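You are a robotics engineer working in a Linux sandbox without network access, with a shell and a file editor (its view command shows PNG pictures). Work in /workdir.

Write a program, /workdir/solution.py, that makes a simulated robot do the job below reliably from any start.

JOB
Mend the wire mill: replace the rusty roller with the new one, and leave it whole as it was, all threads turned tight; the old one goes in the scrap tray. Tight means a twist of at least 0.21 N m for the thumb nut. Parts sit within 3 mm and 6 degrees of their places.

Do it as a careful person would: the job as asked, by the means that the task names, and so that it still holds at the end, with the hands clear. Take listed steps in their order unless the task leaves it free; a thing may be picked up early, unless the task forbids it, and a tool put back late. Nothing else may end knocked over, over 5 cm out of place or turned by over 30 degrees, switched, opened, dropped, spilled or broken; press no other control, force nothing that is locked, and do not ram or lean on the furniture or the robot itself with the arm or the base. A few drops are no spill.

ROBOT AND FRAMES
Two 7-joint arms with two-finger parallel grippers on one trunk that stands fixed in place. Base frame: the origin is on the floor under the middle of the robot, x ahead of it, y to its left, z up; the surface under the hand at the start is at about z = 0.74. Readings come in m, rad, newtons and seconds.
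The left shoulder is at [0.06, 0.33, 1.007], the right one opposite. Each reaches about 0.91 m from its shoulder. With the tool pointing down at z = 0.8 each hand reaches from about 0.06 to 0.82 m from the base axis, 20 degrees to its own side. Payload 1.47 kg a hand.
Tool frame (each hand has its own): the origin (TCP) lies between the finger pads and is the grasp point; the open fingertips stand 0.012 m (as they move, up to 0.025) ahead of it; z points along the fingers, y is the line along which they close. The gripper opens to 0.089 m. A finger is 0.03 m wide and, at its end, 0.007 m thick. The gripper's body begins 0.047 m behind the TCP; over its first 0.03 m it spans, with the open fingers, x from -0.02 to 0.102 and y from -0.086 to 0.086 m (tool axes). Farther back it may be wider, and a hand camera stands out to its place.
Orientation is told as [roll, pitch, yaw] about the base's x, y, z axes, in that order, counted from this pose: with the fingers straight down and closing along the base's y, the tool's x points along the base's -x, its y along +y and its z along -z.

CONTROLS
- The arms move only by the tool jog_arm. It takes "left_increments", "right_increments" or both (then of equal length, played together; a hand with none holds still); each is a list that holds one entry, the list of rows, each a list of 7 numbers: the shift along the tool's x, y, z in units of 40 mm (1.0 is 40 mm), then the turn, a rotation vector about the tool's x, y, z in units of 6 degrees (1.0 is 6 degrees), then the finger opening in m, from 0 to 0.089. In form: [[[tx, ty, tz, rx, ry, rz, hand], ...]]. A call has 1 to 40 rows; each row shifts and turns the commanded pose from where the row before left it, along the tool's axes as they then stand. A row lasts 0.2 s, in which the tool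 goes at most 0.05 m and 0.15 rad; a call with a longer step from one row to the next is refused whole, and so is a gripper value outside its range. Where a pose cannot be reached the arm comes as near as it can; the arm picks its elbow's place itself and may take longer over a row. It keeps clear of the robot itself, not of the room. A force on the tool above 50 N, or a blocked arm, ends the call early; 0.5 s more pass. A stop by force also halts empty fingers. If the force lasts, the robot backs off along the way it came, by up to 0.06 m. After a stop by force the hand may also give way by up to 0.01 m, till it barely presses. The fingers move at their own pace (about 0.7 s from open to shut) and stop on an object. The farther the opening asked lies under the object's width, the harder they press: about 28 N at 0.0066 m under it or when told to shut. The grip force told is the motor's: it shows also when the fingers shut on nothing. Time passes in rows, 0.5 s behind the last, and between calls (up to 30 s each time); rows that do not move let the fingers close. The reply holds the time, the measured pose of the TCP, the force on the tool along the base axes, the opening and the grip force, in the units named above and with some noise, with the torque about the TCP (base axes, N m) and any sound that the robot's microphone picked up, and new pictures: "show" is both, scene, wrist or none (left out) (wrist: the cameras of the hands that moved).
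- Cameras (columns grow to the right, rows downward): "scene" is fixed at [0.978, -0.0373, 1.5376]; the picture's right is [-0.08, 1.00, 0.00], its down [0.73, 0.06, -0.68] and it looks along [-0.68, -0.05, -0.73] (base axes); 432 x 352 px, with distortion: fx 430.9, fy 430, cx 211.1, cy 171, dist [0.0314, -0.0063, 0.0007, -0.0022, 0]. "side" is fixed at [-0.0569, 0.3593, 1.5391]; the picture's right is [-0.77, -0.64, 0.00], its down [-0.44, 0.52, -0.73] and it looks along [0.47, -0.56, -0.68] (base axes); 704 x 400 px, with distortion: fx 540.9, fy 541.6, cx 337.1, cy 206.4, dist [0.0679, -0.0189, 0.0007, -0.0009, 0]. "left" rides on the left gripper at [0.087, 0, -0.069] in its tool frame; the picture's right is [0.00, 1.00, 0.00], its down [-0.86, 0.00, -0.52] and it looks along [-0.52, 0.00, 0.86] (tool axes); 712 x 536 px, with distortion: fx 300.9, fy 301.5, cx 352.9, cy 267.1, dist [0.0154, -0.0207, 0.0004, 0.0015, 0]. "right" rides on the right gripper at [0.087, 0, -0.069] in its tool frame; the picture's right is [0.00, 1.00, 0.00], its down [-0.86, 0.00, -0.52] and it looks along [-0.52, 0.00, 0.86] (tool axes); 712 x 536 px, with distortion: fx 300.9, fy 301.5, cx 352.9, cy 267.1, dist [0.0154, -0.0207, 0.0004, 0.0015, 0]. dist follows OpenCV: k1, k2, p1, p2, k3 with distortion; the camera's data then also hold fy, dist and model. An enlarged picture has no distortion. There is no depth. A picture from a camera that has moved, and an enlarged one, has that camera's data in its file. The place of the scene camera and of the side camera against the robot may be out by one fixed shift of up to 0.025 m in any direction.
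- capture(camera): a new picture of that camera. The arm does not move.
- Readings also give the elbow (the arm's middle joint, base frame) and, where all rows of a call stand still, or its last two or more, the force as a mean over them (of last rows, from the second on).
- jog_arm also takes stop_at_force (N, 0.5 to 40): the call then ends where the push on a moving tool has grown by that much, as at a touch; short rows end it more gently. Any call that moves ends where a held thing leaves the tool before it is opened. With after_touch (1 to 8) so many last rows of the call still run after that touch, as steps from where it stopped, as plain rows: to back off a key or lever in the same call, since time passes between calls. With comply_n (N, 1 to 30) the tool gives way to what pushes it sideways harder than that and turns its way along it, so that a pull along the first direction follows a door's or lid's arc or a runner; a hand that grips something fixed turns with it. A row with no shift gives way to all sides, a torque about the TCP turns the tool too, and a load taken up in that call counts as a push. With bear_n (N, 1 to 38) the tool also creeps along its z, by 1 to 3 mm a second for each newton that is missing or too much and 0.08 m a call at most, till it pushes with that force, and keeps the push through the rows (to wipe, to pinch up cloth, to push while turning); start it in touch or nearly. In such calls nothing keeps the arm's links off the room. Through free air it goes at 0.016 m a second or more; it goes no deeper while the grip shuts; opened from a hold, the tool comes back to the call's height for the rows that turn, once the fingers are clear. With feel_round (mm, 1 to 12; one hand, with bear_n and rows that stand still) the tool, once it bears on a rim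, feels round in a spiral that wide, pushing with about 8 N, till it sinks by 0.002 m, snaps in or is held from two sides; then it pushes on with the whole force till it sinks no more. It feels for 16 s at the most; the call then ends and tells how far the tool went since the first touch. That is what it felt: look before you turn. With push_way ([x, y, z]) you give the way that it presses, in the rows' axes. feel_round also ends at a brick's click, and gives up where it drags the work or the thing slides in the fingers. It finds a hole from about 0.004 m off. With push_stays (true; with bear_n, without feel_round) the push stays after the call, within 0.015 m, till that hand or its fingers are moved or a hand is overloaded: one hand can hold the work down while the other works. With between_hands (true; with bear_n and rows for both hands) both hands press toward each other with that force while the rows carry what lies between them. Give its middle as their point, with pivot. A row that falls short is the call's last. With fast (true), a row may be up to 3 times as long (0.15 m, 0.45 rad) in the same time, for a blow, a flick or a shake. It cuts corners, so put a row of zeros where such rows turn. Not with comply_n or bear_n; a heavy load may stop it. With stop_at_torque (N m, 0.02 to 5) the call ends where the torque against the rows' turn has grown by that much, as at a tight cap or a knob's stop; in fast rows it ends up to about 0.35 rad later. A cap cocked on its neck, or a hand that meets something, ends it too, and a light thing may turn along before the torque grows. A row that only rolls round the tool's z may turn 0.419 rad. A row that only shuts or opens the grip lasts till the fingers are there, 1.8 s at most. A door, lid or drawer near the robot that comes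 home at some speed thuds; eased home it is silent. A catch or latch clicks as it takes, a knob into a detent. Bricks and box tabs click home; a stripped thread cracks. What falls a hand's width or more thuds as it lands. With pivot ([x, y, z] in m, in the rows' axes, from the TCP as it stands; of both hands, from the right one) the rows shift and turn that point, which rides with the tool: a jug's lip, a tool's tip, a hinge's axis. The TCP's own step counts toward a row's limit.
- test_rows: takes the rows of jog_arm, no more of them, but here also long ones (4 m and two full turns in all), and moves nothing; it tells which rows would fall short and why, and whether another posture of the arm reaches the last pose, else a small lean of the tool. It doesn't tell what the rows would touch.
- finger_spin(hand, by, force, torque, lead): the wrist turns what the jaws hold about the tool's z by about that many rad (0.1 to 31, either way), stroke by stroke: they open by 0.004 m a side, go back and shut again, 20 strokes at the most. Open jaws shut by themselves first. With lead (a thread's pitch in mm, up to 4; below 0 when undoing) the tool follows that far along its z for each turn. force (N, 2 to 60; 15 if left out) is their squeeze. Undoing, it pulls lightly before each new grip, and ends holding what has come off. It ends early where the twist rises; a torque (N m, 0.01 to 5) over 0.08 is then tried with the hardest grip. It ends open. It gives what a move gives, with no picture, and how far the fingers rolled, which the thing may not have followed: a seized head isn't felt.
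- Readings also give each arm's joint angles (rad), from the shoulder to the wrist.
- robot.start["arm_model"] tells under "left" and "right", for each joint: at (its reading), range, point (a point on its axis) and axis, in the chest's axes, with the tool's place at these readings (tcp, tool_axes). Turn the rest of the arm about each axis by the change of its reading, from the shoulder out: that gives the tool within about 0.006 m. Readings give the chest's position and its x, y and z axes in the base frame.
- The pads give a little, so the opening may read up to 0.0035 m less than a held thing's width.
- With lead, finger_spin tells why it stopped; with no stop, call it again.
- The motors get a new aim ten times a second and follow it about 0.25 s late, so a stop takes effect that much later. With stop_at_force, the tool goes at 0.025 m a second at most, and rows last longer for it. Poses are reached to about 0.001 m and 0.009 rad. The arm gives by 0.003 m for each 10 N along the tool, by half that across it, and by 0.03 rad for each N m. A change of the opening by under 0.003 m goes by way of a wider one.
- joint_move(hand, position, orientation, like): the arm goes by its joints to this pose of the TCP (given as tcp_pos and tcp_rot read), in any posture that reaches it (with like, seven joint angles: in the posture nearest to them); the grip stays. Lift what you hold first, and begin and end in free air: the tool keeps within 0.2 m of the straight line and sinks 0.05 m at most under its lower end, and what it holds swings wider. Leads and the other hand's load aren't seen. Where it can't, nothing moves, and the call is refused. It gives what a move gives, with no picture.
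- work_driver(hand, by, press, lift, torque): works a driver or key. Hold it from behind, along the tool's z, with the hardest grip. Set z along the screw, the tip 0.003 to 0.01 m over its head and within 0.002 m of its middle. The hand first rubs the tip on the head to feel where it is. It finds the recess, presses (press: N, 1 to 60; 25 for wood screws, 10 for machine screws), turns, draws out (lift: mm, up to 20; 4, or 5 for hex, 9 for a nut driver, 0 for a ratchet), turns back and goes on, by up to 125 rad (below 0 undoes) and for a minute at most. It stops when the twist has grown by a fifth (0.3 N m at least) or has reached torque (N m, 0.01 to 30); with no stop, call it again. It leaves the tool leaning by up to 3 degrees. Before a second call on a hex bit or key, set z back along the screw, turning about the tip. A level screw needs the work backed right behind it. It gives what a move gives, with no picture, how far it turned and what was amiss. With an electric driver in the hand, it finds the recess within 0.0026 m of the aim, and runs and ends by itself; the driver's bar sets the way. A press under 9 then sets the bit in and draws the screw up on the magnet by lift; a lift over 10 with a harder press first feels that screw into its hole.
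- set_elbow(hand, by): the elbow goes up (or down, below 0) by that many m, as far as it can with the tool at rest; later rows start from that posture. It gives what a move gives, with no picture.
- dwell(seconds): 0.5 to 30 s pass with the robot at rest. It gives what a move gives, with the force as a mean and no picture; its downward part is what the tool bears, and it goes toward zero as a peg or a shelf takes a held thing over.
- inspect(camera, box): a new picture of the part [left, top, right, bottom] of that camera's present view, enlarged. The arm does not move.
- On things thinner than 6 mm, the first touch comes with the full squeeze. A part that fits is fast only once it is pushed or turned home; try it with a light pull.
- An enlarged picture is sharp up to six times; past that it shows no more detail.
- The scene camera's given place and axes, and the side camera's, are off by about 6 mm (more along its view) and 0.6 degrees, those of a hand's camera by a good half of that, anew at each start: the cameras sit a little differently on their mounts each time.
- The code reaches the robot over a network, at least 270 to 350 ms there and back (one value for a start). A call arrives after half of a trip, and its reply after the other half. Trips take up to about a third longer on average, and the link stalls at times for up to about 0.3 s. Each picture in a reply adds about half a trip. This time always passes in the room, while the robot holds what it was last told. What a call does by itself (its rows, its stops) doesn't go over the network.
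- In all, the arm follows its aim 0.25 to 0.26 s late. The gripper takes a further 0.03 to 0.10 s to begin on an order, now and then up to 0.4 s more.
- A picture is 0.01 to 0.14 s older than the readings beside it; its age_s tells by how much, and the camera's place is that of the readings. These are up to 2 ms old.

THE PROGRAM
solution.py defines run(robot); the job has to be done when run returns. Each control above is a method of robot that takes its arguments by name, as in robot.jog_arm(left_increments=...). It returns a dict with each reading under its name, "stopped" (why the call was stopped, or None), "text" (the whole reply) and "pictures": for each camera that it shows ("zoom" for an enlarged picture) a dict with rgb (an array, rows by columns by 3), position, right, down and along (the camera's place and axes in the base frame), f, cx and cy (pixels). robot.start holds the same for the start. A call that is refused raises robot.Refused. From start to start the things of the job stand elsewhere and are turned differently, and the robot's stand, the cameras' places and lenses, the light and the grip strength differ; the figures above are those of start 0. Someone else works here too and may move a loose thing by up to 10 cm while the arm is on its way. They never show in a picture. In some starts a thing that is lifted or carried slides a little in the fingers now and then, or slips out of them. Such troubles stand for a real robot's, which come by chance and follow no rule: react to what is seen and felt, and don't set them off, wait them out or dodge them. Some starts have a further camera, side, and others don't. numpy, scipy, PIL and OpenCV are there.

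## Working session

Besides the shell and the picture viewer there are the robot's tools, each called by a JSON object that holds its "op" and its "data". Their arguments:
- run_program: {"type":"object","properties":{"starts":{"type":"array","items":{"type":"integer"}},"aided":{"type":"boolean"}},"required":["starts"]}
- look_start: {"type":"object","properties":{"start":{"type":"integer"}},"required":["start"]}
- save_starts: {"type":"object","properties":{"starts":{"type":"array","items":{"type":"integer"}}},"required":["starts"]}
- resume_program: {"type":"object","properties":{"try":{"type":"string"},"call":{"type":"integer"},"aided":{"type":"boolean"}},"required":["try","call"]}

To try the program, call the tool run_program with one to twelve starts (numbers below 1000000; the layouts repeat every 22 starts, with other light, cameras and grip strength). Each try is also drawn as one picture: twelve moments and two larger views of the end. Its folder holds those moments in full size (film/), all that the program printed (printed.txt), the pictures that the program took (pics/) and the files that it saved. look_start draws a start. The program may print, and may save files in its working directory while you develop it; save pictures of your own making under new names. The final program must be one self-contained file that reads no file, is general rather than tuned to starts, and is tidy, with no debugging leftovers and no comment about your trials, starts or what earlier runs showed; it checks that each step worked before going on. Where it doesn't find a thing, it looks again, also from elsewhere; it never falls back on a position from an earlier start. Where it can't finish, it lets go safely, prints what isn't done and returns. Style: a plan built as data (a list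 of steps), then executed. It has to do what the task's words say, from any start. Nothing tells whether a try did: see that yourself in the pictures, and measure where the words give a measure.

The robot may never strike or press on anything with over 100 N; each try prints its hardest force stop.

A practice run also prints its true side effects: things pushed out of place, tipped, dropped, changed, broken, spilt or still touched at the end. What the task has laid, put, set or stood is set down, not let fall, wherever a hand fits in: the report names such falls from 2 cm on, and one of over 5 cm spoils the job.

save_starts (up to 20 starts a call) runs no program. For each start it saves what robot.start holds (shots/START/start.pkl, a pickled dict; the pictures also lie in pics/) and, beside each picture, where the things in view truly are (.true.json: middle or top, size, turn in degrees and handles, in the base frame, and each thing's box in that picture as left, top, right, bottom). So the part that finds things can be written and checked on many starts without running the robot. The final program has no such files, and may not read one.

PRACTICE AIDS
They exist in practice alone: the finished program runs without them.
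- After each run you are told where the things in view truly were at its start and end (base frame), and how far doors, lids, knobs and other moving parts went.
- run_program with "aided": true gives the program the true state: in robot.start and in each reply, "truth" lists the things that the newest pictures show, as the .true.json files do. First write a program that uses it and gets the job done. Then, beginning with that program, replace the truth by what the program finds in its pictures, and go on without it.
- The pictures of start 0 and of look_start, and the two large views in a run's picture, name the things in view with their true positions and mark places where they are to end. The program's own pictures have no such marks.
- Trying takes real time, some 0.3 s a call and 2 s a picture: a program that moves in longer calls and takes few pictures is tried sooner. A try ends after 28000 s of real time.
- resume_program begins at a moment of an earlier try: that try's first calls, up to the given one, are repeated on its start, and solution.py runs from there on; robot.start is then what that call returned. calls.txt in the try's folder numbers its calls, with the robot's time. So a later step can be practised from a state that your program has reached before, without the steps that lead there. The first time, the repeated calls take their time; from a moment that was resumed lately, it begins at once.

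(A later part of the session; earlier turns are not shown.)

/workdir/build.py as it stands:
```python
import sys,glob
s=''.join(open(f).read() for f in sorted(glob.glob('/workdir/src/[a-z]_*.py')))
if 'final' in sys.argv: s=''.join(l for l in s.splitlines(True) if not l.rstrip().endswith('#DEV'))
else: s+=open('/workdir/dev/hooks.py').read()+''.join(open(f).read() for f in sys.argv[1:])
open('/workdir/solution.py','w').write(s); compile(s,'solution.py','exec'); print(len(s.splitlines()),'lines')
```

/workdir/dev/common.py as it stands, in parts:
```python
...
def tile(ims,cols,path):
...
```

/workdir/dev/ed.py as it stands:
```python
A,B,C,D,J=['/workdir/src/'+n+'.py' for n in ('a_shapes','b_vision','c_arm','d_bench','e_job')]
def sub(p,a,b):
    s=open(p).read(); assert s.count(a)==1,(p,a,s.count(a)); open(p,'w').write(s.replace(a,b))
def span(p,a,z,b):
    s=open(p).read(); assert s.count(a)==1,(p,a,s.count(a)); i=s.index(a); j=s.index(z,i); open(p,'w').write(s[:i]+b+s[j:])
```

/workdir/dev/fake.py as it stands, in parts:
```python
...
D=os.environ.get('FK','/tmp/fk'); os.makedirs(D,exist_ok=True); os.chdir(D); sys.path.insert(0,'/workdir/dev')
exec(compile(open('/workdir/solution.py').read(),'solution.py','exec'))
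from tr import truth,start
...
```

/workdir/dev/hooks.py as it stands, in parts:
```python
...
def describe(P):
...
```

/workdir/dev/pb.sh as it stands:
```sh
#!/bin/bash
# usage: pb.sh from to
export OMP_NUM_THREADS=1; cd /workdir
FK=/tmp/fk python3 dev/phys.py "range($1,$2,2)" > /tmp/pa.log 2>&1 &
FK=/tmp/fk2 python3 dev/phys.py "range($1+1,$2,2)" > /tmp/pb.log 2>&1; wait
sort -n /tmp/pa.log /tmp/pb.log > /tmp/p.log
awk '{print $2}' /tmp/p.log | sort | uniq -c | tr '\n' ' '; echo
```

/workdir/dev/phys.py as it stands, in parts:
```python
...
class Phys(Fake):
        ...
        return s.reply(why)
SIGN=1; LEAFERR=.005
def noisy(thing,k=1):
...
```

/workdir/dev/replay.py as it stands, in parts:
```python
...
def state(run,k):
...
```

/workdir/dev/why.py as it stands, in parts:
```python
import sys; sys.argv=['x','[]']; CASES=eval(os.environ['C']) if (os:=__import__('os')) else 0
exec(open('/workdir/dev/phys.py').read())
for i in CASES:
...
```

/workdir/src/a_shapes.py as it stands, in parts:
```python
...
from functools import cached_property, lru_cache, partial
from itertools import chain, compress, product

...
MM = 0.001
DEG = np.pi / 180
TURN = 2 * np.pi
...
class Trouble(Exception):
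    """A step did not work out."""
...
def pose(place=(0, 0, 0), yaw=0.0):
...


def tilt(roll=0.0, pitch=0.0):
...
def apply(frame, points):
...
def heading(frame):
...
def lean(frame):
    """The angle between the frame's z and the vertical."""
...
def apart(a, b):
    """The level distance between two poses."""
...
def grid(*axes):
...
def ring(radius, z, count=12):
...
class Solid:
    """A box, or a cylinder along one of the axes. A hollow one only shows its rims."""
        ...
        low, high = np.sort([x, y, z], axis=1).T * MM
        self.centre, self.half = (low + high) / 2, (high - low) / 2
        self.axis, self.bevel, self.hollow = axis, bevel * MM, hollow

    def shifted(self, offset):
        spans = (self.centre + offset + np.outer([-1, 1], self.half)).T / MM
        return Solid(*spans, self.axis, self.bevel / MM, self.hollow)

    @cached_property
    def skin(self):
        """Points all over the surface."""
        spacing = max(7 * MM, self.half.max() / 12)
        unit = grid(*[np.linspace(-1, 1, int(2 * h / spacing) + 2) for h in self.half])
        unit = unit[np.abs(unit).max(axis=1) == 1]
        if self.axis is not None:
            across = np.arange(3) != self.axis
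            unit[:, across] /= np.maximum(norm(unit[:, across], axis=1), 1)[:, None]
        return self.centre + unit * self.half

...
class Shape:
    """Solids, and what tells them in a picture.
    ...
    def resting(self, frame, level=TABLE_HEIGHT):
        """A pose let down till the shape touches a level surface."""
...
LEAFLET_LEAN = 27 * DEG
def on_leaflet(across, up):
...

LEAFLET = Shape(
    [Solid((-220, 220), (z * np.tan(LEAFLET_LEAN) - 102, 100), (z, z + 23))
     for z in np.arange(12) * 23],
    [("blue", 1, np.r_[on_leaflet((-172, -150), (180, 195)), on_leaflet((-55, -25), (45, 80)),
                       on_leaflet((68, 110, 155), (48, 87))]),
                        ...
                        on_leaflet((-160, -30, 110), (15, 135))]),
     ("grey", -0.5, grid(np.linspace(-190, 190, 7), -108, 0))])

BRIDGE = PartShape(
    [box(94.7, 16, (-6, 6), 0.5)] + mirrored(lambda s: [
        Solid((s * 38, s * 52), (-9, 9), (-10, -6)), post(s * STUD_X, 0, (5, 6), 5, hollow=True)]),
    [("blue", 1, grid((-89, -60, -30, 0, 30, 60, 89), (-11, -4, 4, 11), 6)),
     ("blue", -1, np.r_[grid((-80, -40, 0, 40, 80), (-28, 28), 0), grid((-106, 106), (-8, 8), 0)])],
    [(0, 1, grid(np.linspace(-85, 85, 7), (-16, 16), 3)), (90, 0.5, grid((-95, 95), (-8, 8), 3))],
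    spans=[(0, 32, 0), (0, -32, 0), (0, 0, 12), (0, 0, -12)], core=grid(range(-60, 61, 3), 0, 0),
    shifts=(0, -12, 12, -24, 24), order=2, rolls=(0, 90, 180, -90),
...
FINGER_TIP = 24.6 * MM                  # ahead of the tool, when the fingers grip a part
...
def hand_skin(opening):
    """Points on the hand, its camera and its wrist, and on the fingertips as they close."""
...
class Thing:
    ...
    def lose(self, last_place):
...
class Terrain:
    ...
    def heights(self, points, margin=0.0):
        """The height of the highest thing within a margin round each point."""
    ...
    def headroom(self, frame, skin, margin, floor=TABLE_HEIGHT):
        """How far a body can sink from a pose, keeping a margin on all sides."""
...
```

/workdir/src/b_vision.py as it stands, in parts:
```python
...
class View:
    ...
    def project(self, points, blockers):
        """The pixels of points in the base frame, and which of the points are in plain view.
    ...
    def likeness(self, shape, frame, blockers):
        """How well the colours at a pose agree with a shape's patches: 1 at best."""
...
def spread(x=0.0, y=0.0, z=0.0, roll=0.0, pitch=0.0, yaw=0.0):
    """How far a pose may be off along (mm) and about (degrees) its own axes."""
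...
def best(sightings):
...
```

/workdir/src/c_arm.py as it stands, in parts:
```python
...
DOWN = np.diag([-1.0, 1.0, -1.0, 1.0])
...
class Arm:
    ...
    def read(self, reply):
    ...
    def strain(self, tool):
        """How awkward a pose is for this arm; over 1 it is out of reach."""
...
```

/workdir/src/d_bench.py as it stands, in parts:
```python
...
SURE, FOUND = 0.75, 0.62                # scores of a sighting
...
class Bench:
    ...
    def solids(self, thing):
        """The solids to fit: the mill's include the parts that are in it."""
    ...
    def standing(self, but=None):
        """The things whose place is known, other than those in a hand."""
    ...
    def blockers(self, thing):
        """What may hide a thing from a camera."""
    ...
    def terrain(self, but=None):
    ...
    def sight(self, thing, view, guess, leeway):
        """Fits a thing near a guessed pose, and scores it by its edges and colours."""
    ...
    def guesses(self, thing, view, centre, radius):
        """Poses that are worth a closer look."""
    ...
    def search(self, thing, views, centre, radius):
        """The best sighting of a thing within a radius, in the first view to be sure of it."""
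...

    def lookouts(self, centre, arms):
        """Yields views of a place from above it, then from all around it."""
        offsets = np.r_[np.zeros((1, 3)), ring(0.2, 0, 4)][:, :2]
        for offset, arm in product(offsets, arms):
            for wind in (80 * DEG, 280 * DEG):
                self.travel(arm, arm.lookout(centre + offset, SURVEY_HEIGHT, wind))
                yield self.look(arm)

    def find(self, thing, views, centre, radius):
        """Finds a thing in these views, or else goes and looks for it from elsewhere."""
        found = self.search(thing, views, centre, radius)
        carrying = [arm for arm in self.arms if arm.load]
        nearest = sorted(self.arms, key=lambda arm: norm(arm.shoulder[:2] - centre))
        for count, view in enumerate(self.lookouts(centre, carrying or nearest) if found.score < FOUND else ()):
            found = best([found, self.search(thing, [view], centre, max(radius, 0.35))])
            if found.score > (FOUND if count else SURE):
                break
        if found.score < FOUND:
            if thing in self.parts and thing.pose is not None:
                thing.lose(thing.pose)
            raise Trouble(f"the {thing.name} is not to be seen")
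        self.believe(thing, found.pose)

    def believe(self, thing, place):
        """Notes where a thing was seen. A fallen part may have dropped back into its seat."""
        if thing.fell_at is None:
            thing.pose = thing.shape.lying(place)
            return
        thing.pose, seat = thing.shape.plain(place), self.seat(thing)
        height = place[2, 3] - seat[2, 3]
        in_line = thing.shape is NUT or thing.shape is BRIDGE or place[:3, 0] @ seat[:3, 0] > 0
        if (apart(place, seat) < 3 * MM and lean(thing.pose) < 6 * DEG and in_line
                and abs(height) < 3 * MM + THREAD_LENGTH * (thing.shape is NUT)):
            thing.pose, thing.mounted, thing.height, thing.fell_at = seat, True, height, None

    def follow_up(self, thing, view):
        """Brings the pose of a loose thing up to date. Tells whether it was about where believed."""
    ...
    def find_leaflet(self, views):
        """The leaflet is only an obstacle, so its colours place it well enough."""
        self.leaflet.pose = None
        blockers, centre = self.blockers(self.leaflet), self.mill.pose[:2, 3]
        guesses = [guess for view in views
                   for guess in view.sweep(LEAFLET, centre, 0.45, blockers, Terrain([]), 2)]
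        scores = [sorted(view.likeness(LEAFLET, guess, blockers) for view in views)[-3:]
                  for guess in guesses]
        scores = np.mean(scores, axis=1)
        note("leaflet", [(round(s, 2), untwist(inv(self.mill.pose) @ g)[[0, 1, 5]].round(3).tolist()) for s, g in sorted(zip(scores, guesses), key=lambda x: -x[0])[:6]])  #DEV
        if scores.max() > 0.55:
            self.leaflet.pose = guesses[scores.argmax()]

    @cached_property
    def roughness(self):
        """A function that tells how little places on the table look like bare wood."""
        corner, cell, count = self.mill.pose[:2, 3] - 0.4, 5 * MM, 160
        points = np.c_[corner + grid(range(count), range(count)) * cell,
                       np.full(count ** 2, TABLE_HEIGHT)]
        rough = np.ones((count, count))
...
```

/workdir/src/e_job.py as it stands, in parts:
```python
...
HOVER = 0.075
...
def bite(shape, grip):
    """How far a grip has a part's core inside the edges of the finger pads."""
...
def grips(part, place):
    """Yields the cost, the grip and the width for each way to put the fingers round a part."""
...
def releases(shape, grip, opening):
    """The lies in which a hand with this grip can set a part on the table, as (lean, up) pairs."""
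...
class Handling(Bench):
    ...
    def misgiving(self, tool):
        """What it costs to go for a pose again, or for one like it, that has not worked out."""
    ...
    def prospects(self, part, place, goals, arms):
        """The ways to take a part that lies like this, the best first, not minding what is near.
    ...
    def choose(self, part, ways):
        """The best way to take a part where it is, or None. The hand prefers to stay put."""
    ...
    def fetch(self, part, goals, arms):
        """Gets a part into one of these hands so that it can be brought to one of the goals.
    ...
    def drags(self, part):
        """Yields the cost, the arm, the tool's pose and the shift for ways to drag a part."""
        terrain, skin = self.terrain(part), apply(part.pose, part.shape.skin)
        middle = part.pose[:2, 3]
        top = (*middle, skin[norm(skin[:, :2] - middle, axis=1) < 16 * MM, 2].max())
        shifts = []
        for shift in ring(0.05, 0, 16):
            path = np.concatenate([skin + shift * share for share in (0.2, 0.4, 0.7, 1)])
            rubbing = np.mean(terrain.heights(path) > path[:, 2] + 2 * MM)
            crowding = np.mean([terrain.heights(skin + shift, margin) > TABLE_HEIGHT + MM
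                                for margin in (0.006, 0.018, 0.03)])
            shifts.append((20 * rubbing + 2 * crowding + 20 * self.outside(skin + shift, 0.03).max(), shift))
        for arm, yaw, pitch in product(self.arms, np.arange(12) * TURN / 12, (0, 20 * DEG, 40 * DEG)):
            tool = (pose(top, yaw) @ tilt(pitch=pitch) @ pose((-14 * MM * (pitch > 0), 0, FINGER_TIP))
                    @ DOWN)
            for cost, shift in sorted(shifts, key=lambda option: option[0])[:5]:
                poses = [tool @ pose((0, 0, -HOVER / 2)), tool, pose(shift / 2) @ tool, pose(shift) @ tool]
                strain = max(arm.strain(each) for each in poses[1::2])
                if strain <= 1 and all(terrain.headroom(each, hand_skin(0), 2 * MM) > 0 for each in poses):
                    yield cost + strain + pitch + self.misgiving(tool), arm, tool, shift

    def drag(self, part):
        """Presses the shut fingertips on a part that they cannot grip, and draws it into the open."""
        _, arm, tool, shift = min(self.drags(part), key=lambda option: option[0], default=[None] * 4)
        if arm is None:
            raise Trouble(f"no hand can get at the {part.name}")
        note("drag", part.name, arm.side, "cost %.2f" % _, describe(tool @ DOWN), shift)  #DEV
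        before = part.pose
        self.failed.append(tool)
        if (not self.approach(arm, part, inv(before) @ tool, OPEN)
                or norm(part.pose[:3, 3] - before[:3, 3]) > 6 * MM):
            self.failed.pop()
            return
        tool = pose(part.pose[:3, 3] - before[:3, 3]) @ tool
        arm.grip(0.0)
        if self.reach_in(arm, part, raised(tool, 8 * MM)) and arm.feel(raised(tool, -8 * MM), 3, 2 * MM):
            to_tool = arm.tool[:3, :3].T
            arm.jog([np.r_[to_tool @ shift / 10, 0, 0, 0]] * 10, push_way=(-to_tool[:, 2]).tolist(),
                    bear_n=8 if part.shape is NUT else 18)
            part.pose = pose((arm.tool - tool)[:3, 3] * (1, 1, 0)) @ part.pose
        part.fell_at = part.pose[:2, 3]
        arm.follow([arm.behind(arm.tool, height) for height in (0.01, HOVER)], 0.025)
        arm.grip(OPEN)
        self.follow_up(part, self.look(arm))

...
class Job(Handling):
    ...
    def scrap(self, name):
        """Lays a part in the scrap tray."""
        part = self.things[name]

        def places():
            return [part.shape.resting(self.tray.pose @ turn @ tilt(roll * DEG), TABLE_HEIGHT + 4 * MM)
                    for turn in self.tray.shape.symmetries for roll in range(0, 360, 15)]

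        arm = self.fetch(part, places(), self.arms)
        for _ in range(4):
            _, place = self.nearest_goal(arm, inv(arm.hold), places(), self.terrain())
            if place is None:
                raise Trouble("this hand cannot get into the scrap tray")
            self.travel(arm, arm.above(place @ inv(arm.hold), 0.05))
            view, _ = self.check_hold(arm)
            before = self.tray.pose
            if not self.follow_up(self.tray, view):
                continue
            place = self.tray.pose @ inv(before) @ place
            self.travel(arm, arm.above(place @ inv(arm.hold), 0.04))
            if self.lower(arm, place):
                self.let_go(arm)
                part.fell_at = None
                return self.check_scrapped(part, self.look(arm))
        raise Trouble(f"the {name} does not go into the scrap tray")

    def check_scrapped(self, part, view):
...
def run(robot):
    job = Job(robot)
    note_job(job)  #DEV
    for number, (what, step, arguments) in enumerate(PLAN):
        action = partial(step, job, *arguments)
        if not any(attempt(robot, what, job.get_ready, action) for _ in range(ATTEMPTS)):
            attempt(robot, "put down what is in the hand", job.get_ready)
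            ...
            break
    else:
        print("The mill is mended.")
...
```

```bash
cd /workdir && python3 - <<'E'
exec(open('/workdir/dev/ed.py').read())
span(A,"LEAFLET = Shape(\n","    [(\"blue\", 1, np.r_[on_leaflet((-172","""LEAFLET_STEPS = (0, 5, 11, 18, 27, 38, 50, 65, 80, 100, 120, 145, 170, 195, 220, 245, 275)
LEAFLET = Shape(
    [Solid((-220, 220), (low * np.tan(LEAFLET_LEAN) - 95, 100), (low, high))
     for low, high in zip(LEAFLET_STEPS, LEAFLET_STEPS[1:])],
""")
sub(A,"""     ("grey", -0.5, grid(np.linspace(-190, 190, 7), -108, 0))])
""","""     ("grey", -0.5, grid(np.linspace(-190, 190, 7), -108, 0))])
LEAFLET_FOOT = Shape(
    LEAFLET.solids[:1],
    [("grey", 1, on_leaflet(np.linspace(-195, 195, 27), (2, 5, 9))),
     ("grey", -1, grid(np.linspace(-195, 195, 27), (-96.5, -99.5, -103.5), 0))])
""")
span(D,"        if scores.max() > 0.55:\n","\n    @cached_property\n    def roughness","""        if scores.max() > 0.55:
            place = guesses[scores.argmax()]
            for step in (1, 0.3):
                near = [place @ pose((0, y * 7 * MM, 0), yaw * 2.5 * DEG)
                        for y, yaw in grid(range(-3, 4), range(-2, 3)) * step]
                place = max(near, key=lambda guess: sum(
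                    view.likeness(LEAFLET_FOOT, guess, blockers) for view in views))
            self.leaflet.pose = place
""")
E
cat > /tmp/lf.py <<'E'
exec(open('/workdir/dev/replay.py').read())
ims=[]
for run in sys.argv[1].split(','):
    job,_,v=state(run,4); old=job.leaflet.pose; views=[]
    for k in range(4):
        w=state(run,k)[1]; w.mount=v['mount']; views.append(w)
    for n in ('new roller','scrap tray'): job.things[n].pose=None
    t0=time.time(); job.find_leaflet(views); new=job.leaflet.pose; job.leaflet.pose=None; bl=job.blockers(job.leaflet)
    print(run,describe(inv(job.mill.pose)@new),'from old',describe(inv(old)@new),[round(w.likeness(LEAFLET_FOOT,new,bl),2) for w in views],'%.1f s'%(time.time()-t0))
    w=max(views,key=lambda w:w.project(apply(new,on_leaflet(np.linspace(-215,215,30),0)*MM),bl)[1].sum()); im=w.rgb[:,:,::-1].copy()
    for P,c in ((old,(0,0,255)),(new,(0,255,0))):
        for u in w.project(apply(P,np.r_[on_leaflet(np.linspace(-215,215,22),0),on_leaflet((-215,215),np.linspace(0,305,16))]*MM),[])[0]: cv2.circle(im,tuple(int(a) for a in u*16),26,c,-1,cv2.LINE_AA,4)
    ims.append(cv2.resize(im,None,fx=.7,fy=.7,interpolation=cv2.INTER_AREA))
tile(ims,3,'/workdir/v/a.png')
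E
OMP_NUM_THREADS=1 python3 /tmp/lf.py 022_start1,022_start2,022_start6,022_start7,022_start14,022_start17
```

```text
022_start1 (0.0041 0.3206 -0.0000 y7 p0 r0) from old (0.0037 -0.0006 0.0000 y-3 p-0 r0) [np.float64(0.8), np.float64(0.71), np.float32(0.34), np.float64(0.97)] 3.6 s
022_start2 (0.1059 0.1894 0.0000 y-6 p-0 r0) from old (0.0000 -0.0042 0.0000 y-2 p-0 r0) [np.float64(0.48), np.float64(0.83), np.float64(0.61), np.float64(0.36)] 2.6 s
022_start6 (0.0653 0.1628 -0.0000 y-2 p0 r0) from old (0.0000 -0.0070 0.0000 y3 p-0 r0) [np.float64(0.67), np.float64(0.22), np.float64(0.38), np.float64(0.7)] 3.0 s
022_start7 (-0.0048 0.1859 0.0000 y7 p0 r-0) from old (0.0042 -0.0030 0.0000 y2 p-0 r0) [np.float64(0.57), np.float64(0.5), np.float64(0.53), np.float64(0.88)] 3.8 s
022_start14 (0.0189 0.1861 -0.0000 y-2 p0 r0) from old (-0.0000 0.0070 0.0000 y-2 p-0 r0) [np.float64(0.54), np.float64(0.52), np.float64(0.61), np.float64(0.84)] 3.7 s
022_start17 (0.0105 0.2787 -0.0000 y9 p0 r0) from old (-0.0000 -0.0042 0.0000 y-1 p-0 r0) [np.float64(0.78), np.float64(0.76), np.float32(0.07), np.float64(0.72)] 4.0 s
```

View /workdir/v/a.png

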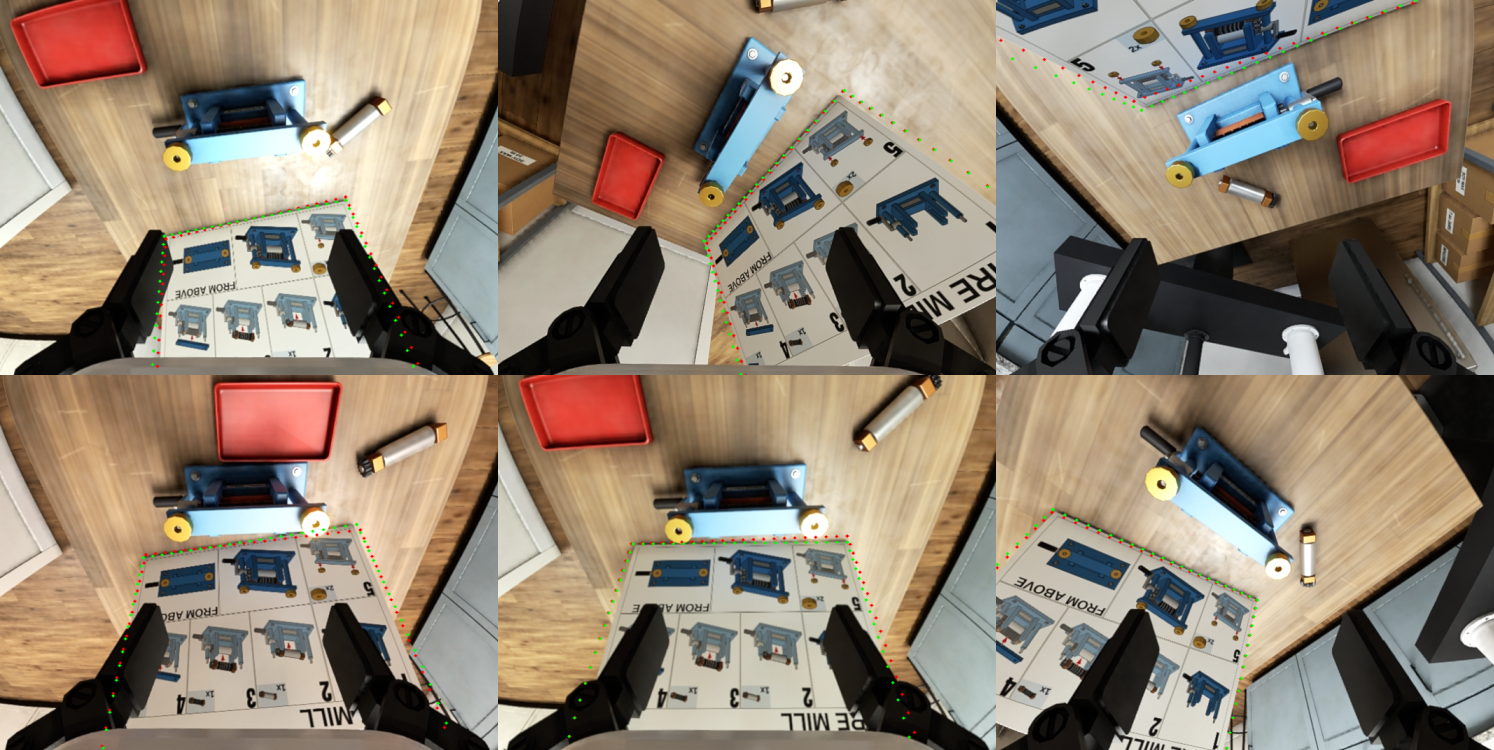

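```bash
cd /workdir && python3 - <<'E'
exec(open('/workdir/dev/ed.py').read())
sub('/workdir/dev/phys.py','LEAFERR=.005','LEAFERR=.002')
span(D,"    def find(self, thing, views, centre, radius):","    def believe(",'''    def find(self, thing, views, centre, radius):
        """Finds a thing in these views, or else goes and looks for it from elsewhere."""
        found = self.search(thing, views, centre, radius)
        for count, view in enumerate(self.lookouts(centre) if found.score < FOUND else ()):
            if thing.fell_at is not None and count < 2:
                self.keep_track(view, centre, but=thing)
            found = best([found, self.search(thing, [view], centre, max(radius, 0.35))])
            if found.score > (FOUND if count else SURE):
                break
            if count == 3 and thing in self.parts and thing.fell_at is None:
                thing.fell_at = centre
        if found.score < FOUND:
            if thing in self.parts and thing.pose is not None:
                thing.lose(thing.pose)
            raise Trouble(f"the {thing.name} is not to be seen")
        self.believe(thing, found.pose)

    def keep_track(self, view, centre, but):
        """Notes the new places of loose things that a falling part has pushed aside."""
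        for thing in self.standing(but):
            loose = thing is self.tray or (thing in self.parts and not thing.mounted)
            if (loose and thing.fell_at is None and norm(thing.pose[:2, 3] - centre) < 0.25
                    and self.sight(thing, view, thing.pose, spread(3, 3, 1, yaw=2)).score < FOUND):
                found = self.search(thing, [view], thing.pose[:2, 3], 0.06)
                if found.score > SURE:
                    self.believe(thing, found.pose)

''')
span(D,"    def lookouts(self, centre, arms):","        for offset, arm in product",'''    def lookouts(self, centre):
        """Yields views of a place from above it, then from all around it."""
        carrying = [arm for arm in self.arms if arm.load]
        arms = carrying or sorted(self.arms, key=lambda arm: norm(arm.shoulder[:2] - centre))
        offsets = np.r_[np.zeros((1, 3)), ring(0.2, 0, 4)][:, :2]
''')
sub(J,"""        action = partial(step, job, *arguments)
""","""        action, job.failed = partial(step, job, *arguments), []
""")
E
python3 build.py;  OMP_NUM_THREADS=1 python3 dev/phys.py "[5,6,54,31]" v 2>&1 | sed 's/np.float64//g;s/np.True_/True/;s/np.False_/False/' | grep -v "way.*None" | grep -v ' hold \| lowered' | cut -c1-260 | head -60
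```

```text
2023 lines
   8.8 way other nut ('left', 'cost 15.94', False, (0.041), '(0.5748 0.3064 0.7685 y-128 p56 r0)')   T (-.1829 .0619 .0058 y13 p-0 r-180)
  17.0 way other nut ('left', 'cost 14.90', False, (0.041), '(0.5730 0.3086 0.7685 y-131 p56 r-0)')   T (-.1829 .0619 .0058 y13 p-0 r-180)
  25.7 spot other nut (-0.2450 0.0100 0.0152 y49 p-0 r90) (0.4971 0.3442 0.7647 y-86 p-34 r0)   T (-.1835 .0618 .0293 y13 p0 r180)
  40.0 way other nut ('left', 'cost 7.56', False, (0.048), '(0.5008 0.3183 0.7707 y94 p-15 r0)')   T (-.2444 .0107 .0155 y50 p13 r90)
  49.2 way other nut ('left', 'cost 6.55', False, (0.048), '(0.5038 0.3188 0.7720 y95 p-15 r0)')   T (-.2422 .0133 .0155 y50 p25 r90)
  56.0 spot other nut (-0.2450 0.0100 0.0137 y50 p0 r30) (0.4980 0.3335 0.7648 y95 p45 r0)   T (-.2418 .0134 .0164 y50 p36 r90)
  69.3 way other nut ('left', 'cost 0.72', True, (0.048), '(0.4977 0.3293 0.7675 y148 p0 r-0)')   T (-.2513 .0149 .0110 y14 p-0 r-0)
  74.5 way other nut ('left', 'cost -0.28', True, (0.048), '(0.4970 0.3308 0.7675 y151 p0 r0)')   T (-.2513 .0149 .0110 y14 p-0 r-0)
5 ok L7 s10 other n (-183   62   6) lean 180 t 88 parks 2 drags 0 hard 5 cpu 16
  10.2 way crank-side nut ('left', 'cost 2.50', True, (0.041), '(0.7133 0.2277 0.7675 y171 p-0 r0)')   T (-.0261 .0961 .0110 y34 p0 r0)
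  15.0 way crank-side nut ('left', 'cost 1.51', True, (0.041), '(0.7162 0.2280 0.7675 y169 p0 r0)')   T (-.0261 .0961 .0110 y34 p0 r0)
6 ok L18 s9 crank-s ( -26   96  11) lean   0 t 29 parks 0 drags 0 hard 4 cpu 4
  11.6 TROUBLE no hand can get at the crank-side nut   T (.0436 .0795 .0110 y-83 p-0 r0)
  11.6 TROUBLE no hand can get at the crank-side nut   T (.0436 .0795 .0110 y-83 p-0 r0)
  11.6 TROUBLE no hand can get at the crank-side nut   T (.0436 .0795 .0110 y-83 p-0 r0)
  11.6 TROUBLE no hand can get at the crank-side nut   T (.0436 .0795 .0110 y-83 p-0 r0)
  11.6 TROUBLE no hand can get at the crank-side nut   T (.0436 .0795 .0110 y-83 p-0 r0)
  11.6 TROUBLE no hand can get at the crank-side nut   T (.0436 .0795 .0110 y-83 p-0 r0)
  11.6 TROUBLE no hand can get at the crank-side nut   T (.0436 .0795 .0110 y-83 p-0 r0)
  11.6 TROUBLE no hand can get at the crank-side nut   T (.0436 .0795 .0110 y-83 p-0 r0)
54 FAIL L14 s1 crank-s (  44   80  11) lean   0 t 12 parks 0 drags 0 hard 1 cpu 33 no hand can get at the #
   6.0 way grooved roller ('left', 'cost 9.67', False, (0.04), '(0.6470 0.1430 0.7766 y-112 p-14 r22)')   T (-.0566 .1312 .0149 y-17 p-0 r95)
  15.8 way grooved roller ('left', 'cost 10.43', False, (0.04), '(0.6466 0.1481 0.7748 y73 p-0 r-26)')   T (-.0572 .1291 .0149 y-17 p-0 r104)
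  23.0 way grooved roller ('left', 'cost 11.95', False, (0.047), '(0.6418 0.1295 0.7728 y72 p0 r-17)')   T (-.0574 .1284 .0149 y-17 p-0 r106)
  37.1 way grooved roller ('left', 'cost 10.87', False, (0.04), '(0.6436 0.1381 0.7720 y73 p-0 r-17)')   T (-.0574 .1284 .0149 y-17 p-0 r106)
  45.6 spot grooved roller (-0.2000 0.0850 0.0150 y-17 p-0 r-107) (0.6095 0.2778 0.7721 y73 p-0 r16)   T (-.0573 .1288 .0149 y-17 p-0 r106)
  69.1 way grooved roller ('left', 'cost 7.99', False, (0.047), '(0.6055 0.2847 0.7770 y-102 p-14 r-22)')   T (-.2015 .0789 .0149 y-17 p-0 r98)
  88.0 way grooved roller ('left', 'cost 6.83', False, (0.047), '(0.6058 0.2828 0.7760 y-103 p-14 r-19)')   T (-.2017 .0783 .0149 y-17 p-0 r101)
  94.8 spot grooved roller (-0.2000 0.0850 0.0181 y-17 p-0 r-20) (0.5919 0.2873 0.7749 y-117 p-11 r41)   T (-.2018 .0781 .0149 y-17 p-0 r101)
 127.8 way grooved roller ('left', 'cost 1.22', True, (0.047), '(0.5987 0.2831 0.7718 y72 p0 r0)')   T (-.2029 .0783 .0153 y-18 p0 r-180)
 146.7 way grooved roller ('left', 'cost 0.21', True, (0.047), '(0.5987 0.2805 0.7718 y73 p-0 r0)')   T (-.2029 .0783 .0153 y-18 p0 r-180)
 186.0 put in [ 0.073  0.176 -0.358  0.322  0.045  0.012]   T (-.0002 -.0001 .1058 y0 p0 r180)
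31 ok L3 s4 grooved ( -56  132  15) lean  89 t 223 parks 2 drags 0 hard 10 cpu 52
```

```bash
cd /workdir && python3 - <<'E'
exec(open('/workdir/dev/ed.py').read())
span(J,"        for arm, yaw, pitch in product(self.arms, np.arange(12) * TURN / 12","    def drag(self, part):",'''        shifts.sort(key=lambda option: option[0])

        def fits(tool):
            return arm.strain(tool) <= 1 and terrain.headroom(tool, hand_skin(0), 2 * MM) > 0

        for arm, (yaw, roll, pitch) in product(
                self.arms, grid(range(0, 360, 15), (0, -10, 10, -25, 25), (0, 20, 40)) * DEG):
            tool = (pose(top, heading(self.mill.pose) + yaw) @ tilt(roll) @ tilt(pitch=pitch)
                    @ pose((-14 * MM * (pitch > 0), 0, FINGER_TIP)) @ DOWN)
            if fits(tool) and fits(tool @ pose((0, 0, -HOVER / 2))):
                effort = arm.strain(tool) + pitch + 2 * abs(roll) + self.misgiving(tool)
                yield from islice(((cost + effort, arm, tool, shift) for cost, shift in shifts[:5]
                                   if fits(pose(shift / 2) @ tool) and fits(pose(shift) @ tool)), 1)

''')
sub(A,"import chain, compress, product","import chain, compress, islice, product")
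sub(J,"""        arm = self.fetch(part, places(), self.arms)
""","""        if part.fell_at is not None and apart(part.pose, self.tray.pose) < 0.04:
            if not self.choose(part, self.prospects(part, part.pose, [], ())):
                return self.check_scrapped(part, next(self.lookouts(part.pose[:2, 3])))
        arm = self.fetch(part, places(), self.arms)
""")
E
python3 build.py;  OMP_NUM_THREADS=1 python3 dev/phys.py "[54,41]" v 2>&1 | sed 's/np.float64//g;s/np.True_/True/;s/np.False_/False/' | grep -v "way.*None" | grep -v ' hold \| lowered' | cut -c1-260 | head -40
```

```text
2031 lines
  11.6 TROUBLE no hand can get at the crank-side nut   T (.0436 .0795 .0110 y-83 p-0 r0)
  11.6 TROUBLE no hand can get at the crank-side nut   T (.0436 .0795 .0110 y-83 p-0 r0)
  11.6 TROUBLE no hand can get at the crank-side nut   T (.0436 .0795 .0110 y-83 p-0 r0)
  11.6 TROUBLE no hand can get at the crank-side nut   T (.0436 .0795 .0110 y-83 p-0 r0)
  11.6 TROUBLE no hand can get at the crank-side nut   T (.0436 .0795 .0110 y-83 p-0 r0)
  11.6 TROUBLE no hand can get at the crank-side nut   T (.0436 .0795 .0110 y-83 p-0 r0)
  11.6 TROUBLE no hand can get at the crank-side nut   T (.0436 .0795 .0110 y-83 p-0 r0)
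  11.6 TROUBLE no hand can get at the crank-side nut   T (.0436 .0795 .0110 y-83 p-0 r0)
54 FAIL L14 s1 crank-s (  44   80  11) lean   0 t 12 parks 0 drags 0 hard 1 cpu 36 no hand can get at the #
   7.2 drag bridge right cost 2.96 (0.6368 0.1031 0.8196 y-120 p40 r0) [ 0.019 -0.046  0.   ]   T (.0067 -.0418 .0343 y0 p1 r57)
  39.2 drag bridge left cost 3.09 (0.6341 0.0999 0.8120 y135 p-0 r-25) [ 0.019 -0.046  0.   ]   T (.0079 -.0418 .0343 y0 p2 r57)
  70.5 drag bridge right cost 3.58 (0.6291 0.1041 0.8125 y-75 p-0 r25) [ 0.019 -0.046  0.   ]   T (.0082 -.0416 .0342 y-0 p2 r58)
 101.3 drag bridge left cost 3.29 (0.6373 0.1042 0.8210 y-165 p40 r0) [-0.   -0.05  0.  ]   T (.0094 -.0414 .0340 y-0 p2 r59)
 131.1 drag bridge left cost 3.53 (0.6312 0.1081 0.8144 y90 p-0 r-25) [ 0.019 -0.046  0.   ]   T (.0094 -.0413 .0339 y-0 p2 r59)
 151.4 drag bridge right cost 4.45 (0.6462 0.0773 0.8082 y-45 p-0 r25) [ 0.035 -0.035  0.   ]   T (.0321 -.0475 .0300 y-2 p0 r90)
 181.6 drag bridge left cost 2.39 (0.6755 0.0594 0.8102 y105 p-0 r-10) [ 0.019 -0.046  0.   ]   T (.0665 -.0489 .0300 y-1 p0 r90)
 211.2 drag bridge left cost 1.70 (0.6857 0.0258 0.7966 y180 p20 r0) [ 0.019 -0.046  0.   ]   T (.0934 -.0706 .0214 y-11 p9 r179)
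 230.8 way bridge ('left', 'cost 18.89', False, (0.049), '(0.6926 0.0065 0.7817 y123 p-0 r2)')   T (.1141 -.0756 .0195 y-12 p8 r179)
 235.8 way bridge ('left', 'cost 20.41', False, (0.042), '(0.6863 0.0181 0.7822 y122 p0 r0)')   T (.1141 -.0756 .0195 y-12 p8 r179)
 239.2 way bridge ('left', 'cost 18.93', False, (0.042), '(0.6935 0.0097 0.7814 y124 p0 r3)')   T (.1141 -.0756 .0195 y-12 p8 r179)
 239.2 OUT OF REACH   T (.1141 -.0756 .0195 y-12 p8 r179)
 247.1 spot bridge (0.1600 -0.1700 0.0060 y19 p0 r-180) (0.6547 -0.0890 0.7673 y154 p8 r1)   T (.1143 -.0747 .0195 y-12 p8 r179)
 258.8 way bridge ('left', 'cost 17.51', False, (0.049), '(0.6464 -0.0854 0.7656 y153 p0 r0)')   T (.1604 -.1697 .0060 y19 p0 r-180)
 262.4 drag bridge right cost 2.54 (0.6585 -0.0904 0.7764 y-90 p-0 r0) [0.05 0.   0.  ]   T (.1604 -.1697 .0060 y19 p-0 r-180)
 291.6 way bridge ('right', 'cost 17.69', False, (0.049), '(0.6842 -0.0903 0.7656 y153 p0 r0)')   T (.1790 -.1512 .0060 y19 p0 r-180)
 298.0 way bridge ('right', 'cost 16.69', False, (0.049), '(0.6851 -0.0907 0.7656 y152 p0 r0)')   T (.1790 -.1512 .0060 y19 p-0 r-180)
 304.0 spot bridge (0.2050 -0.1100 0.0060 y48 p-0 r-180) (0.7322 -0.0805 0.7658 y-178 p0 r0)   T (.1788 -.1506 .0060 y18 p-0 r180)
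 315.9 way bridge ('right', 'cost 16.94', False, (0.049), '(0.7328 -0.0808 0.7656 y-178 p0 r0)')   T (.2053 -.1101 .0060 y48 p-0 r-180)
 317.9 way bridge ('right', 'cost 16.95', False, (0.049), '(0.7338 -0.0812 0.7656 y-176 p-0 r0)')   T (.2053 -.1101 .0060 y48 p-0 r-180)
 324.9 spot bridge (0.2050 -0.1100 0.0060 y48 p-0 r-180) (0.7337 -0.0806 0.7660 y-176 p0 r0)   T (.2053 -.1101 .0060 y48 p-0 r-180)
 336.0 way bridge ('right', 'cost 16.94', False, (0.049), '(0.7325 -0.0822 0.7656 y-177 p-0 r0)')   T (.2052 -.1100 .0060 y48 p-0 r-180)
 338.0 way bridge ('right', 'cost 16.93', False, (0.049), '(0.7315 -0.0808 0.7656 y-180 p-0 r0)')   T (.2052 -.1100 .0060 y48 p-0 r-180)
 345.0 spot bridge (0.2050 -0.1100 0.0060 y49 p0 r-180) (0.7312 -0.0807 0.7655 y-180 p-0 r0)   T (.2052 -.1099 .0060 y48 p0 r180)
 355.9 way bridge ('right', 'cost 16.95', False, (0.049), '(0.7342 -0.0798 0.7656 y-178 p-0 r0)')   T (.2050 -.1102 .0060 y47 p-0 r-180)
 359.3 way bridge ('right', 'cost 16.93', False, (0.049), '(0.7326 -0.0810 0.7656 y-179 p-0 r0)')   T (.2050 -.1102 .0060 y47 p0 r-180)
 366.3 spot bridge (0.2050 -0.1100 0.0060 y47 p0 r-180) (0.7325 -0.0804 0.7658 y-179 p0 r0)   T (.2051 -.1102 .0060 y47 p-0 r-180)
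 377.4 way bridge ('right', 'cost 16.94', False, (0.049), '(0.7325 -0.0804 0.7656 y-175 p0 r0)')   T (.2050 -.1099 .0060 y47 p0 r-180)
 380.8 way bridge ('right', 'cost 16.93', False, (0.049), '(0.7312 -0.0817 0.7656 y-180 p-0 r0)')   T (.2050 -.1099 .0060 y47 p0 r-180)
 387.9 spot bridge (0.2050 -0.1100 0.0060 y46 p-0 r-180) (0.7313 -0.0807 0.7655 y-179 p-0 r-0)   T (.2057 -.1105 .0060 y46 p0 r-180)
 398.8 way bridge ('right', 'cost 16.94', False, (0.049), '(0.7328 -0.0797 0.7656 y-177 p-0 r0)')   T (.2048 -.1101 .0060 y46 p-0 r-180)
```

```bash
cd /workdir && cat > /tmp/w2.py <<'E'
import sys; sys.argv=['x','[]']
exec(open('/workdir/dev/phys.py').read())
i=41; rng=np.random.default_rng(i); snap=snaps[rng.integers(len(snaps))]; F=Phys(snap,i); job=F.job; part=job.things[F.name]; job.busy.load=None
part.pose=BRIDGE.resting(F.M@pose((.16,-.17,0),.3)@tilt(np.pi))
G=list(grips(part,part.pose)); print(len(G))
seen=set()
for c,g,w in G:
    r=releases(BRIDGE,g,w+.01); t=part.pose@g; k=(round(lean(t@DOWN)/DEG),round(abs(g[0,3])*1e3),round(r[0][0]/DEG) if r else None)
    if k not in seen: seen.add(k); print(k,'%.2f'%c,'bite %.1f'%(bite(BRIDGE,g)*1e3))
E
OMP_NUM_THREADS=1 python3 /tmp/w2.py | sort | head -40
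```

```text
(0, 0, 180) 0.45 bite 5.0
(0, 12, 180) 1.05 bite 5.0
(0, 24, 180) 1.65 bite 5.0
(15, 16, 180) 2.03 bite 3.7
(15, 20, 180) 2.63 bite 3.7
(15, 28, 180) 2.63 bite 3.7
(15, 4, 180) 1.43 bite 3.7
(15, 8, 180) 2.03 bite 3.7
30
```

```bash
cd /workdir && sed -i 's/core=grid(range(-60, 61, 3), 0, 0)/core=grid(range(-60, 61, 3), 0, (-3, 3))/' src/a_shapes.py && python3 build.py && OMP_NUM_THREADS=1 python3 /tmp/w2.py | sort | awk '!/180\)/' | head -40; cat > /tmp/w3.py <<'E'
import sys; sys.argv=['x','[]']
exec(open('/workdir/dev/phys.py').read())
i=54; rng=np.random.default_rng(i); snap=snaps[rng.integers(len(snaps))]; F=Phys(snap,i); job=F.job; part=job.things[F.name]; job.busy.load=None; part.pose=F.landed
ter=job.terrain(part); top=(*part.pose[:2,3],.757); L=[]
for arm,(yaw,roll,pitch) in product(job.arms,grid(range(0,360,15),(0,-10,10,-25,25),(0,20,40))*DEG):
    tool=pose(top,heading(F.M)+yaw)@tilt(roll)@tilt(pitch=pitch)@pose((-14*MM*(pitch>0),0,FINGER_TIP))@DOWN
    p=apply(tool,hand_skin(0)); h=p[:,2]-ter.heights(p,.002); L.append((round(h.min(),3),arm.side,round(arm.strain(tool),2),*np.round(np.array([yaw,roll,pitch])/DEG),(hand_skin(0)[h.argmin()]*1e3).round(),(apply(inv(F.M),p[h.argmin()])*1e3).round()))
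for l in sorted([l for l in L if l[2]<=1.2],key=lambda l:-l[0])[:8]: print(*l)
E
OMP_NUM_THREADS=1 python3 /tmp/w3.py
```

```text
2031 lines
(45, 0, 90) 3.50 bite 4.4
(45, 12, 90) 2.90 bite 4.4
(45, 24, 90) 3.50 bite 4.4
(45, 36, 90) 4.10 bite 4.4
(56, 10, 90) 4.57 bite 5.1
(56, 14, 90) 3.37 bite 5.1
(56, 2, 90) 3.97 bite 5.1
(56, 26, 90) 3.97 bite 5.1
(56, 38, 90) 4.57 bite 5.1
70
-0.022 left 0.55 180.0 0.0 20.0 [  8.  50. -47.] [39. 30. 92.]
-0.023 left 0.3 195.0 10.0 40.0 [-52.  35. -97.] [-54.  30.  91.]
-0.024 left 0.61 165.0 0.0 20.0 [-38. -50. -47.] [ 11. 140.  76.]
-0.025 left 1.1 0.0 0.0 0.0 [ -8. -50. -47.] [51. 30. 89.]
-0.025 left 0.84 165.0 0.0 0.0 [  8.  50. -47.] [38. 29. 89.]
-0.025 left 0.84 180.0 0.0 0.0 [ -8.  50. -47.] [36. 30. 89.]
-0.025 left 0.84 195.0 0.0 0.0 [-23.  50. -47.] [34. 25. 89.]
-0.025 left 0.99 345.0 0.0 0.0 [-23. -50. -47.] [53. 25. 89.]
```

```bash
cd /workdir && sed -i 's/(0, -10, 10, -25, 25), (0, 20, 40))/(0, -5, 5, -12, 12, -25, 25), (0, 20, 40))/' src/e_job.py && echo 'DROP.update(p=0.03,max=2,seed=1)' > exp/drop1.py && python3 build.py && cp solution.py /tmp/sol_bench.py && sed -i "s#open('/workdir/solution.py')#open(os.environ.get('SOL','/workdir/solution.py'))#" dev/fake.py && (SOL=/tmp/sol_bench.py nohup nice -n 19 dev/pb.sh 50 250 > /tmp/pb.out 2>&1 &) ; python3 build.py exp/drop1.py
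```

```text
2031 lines
2032 lines
```

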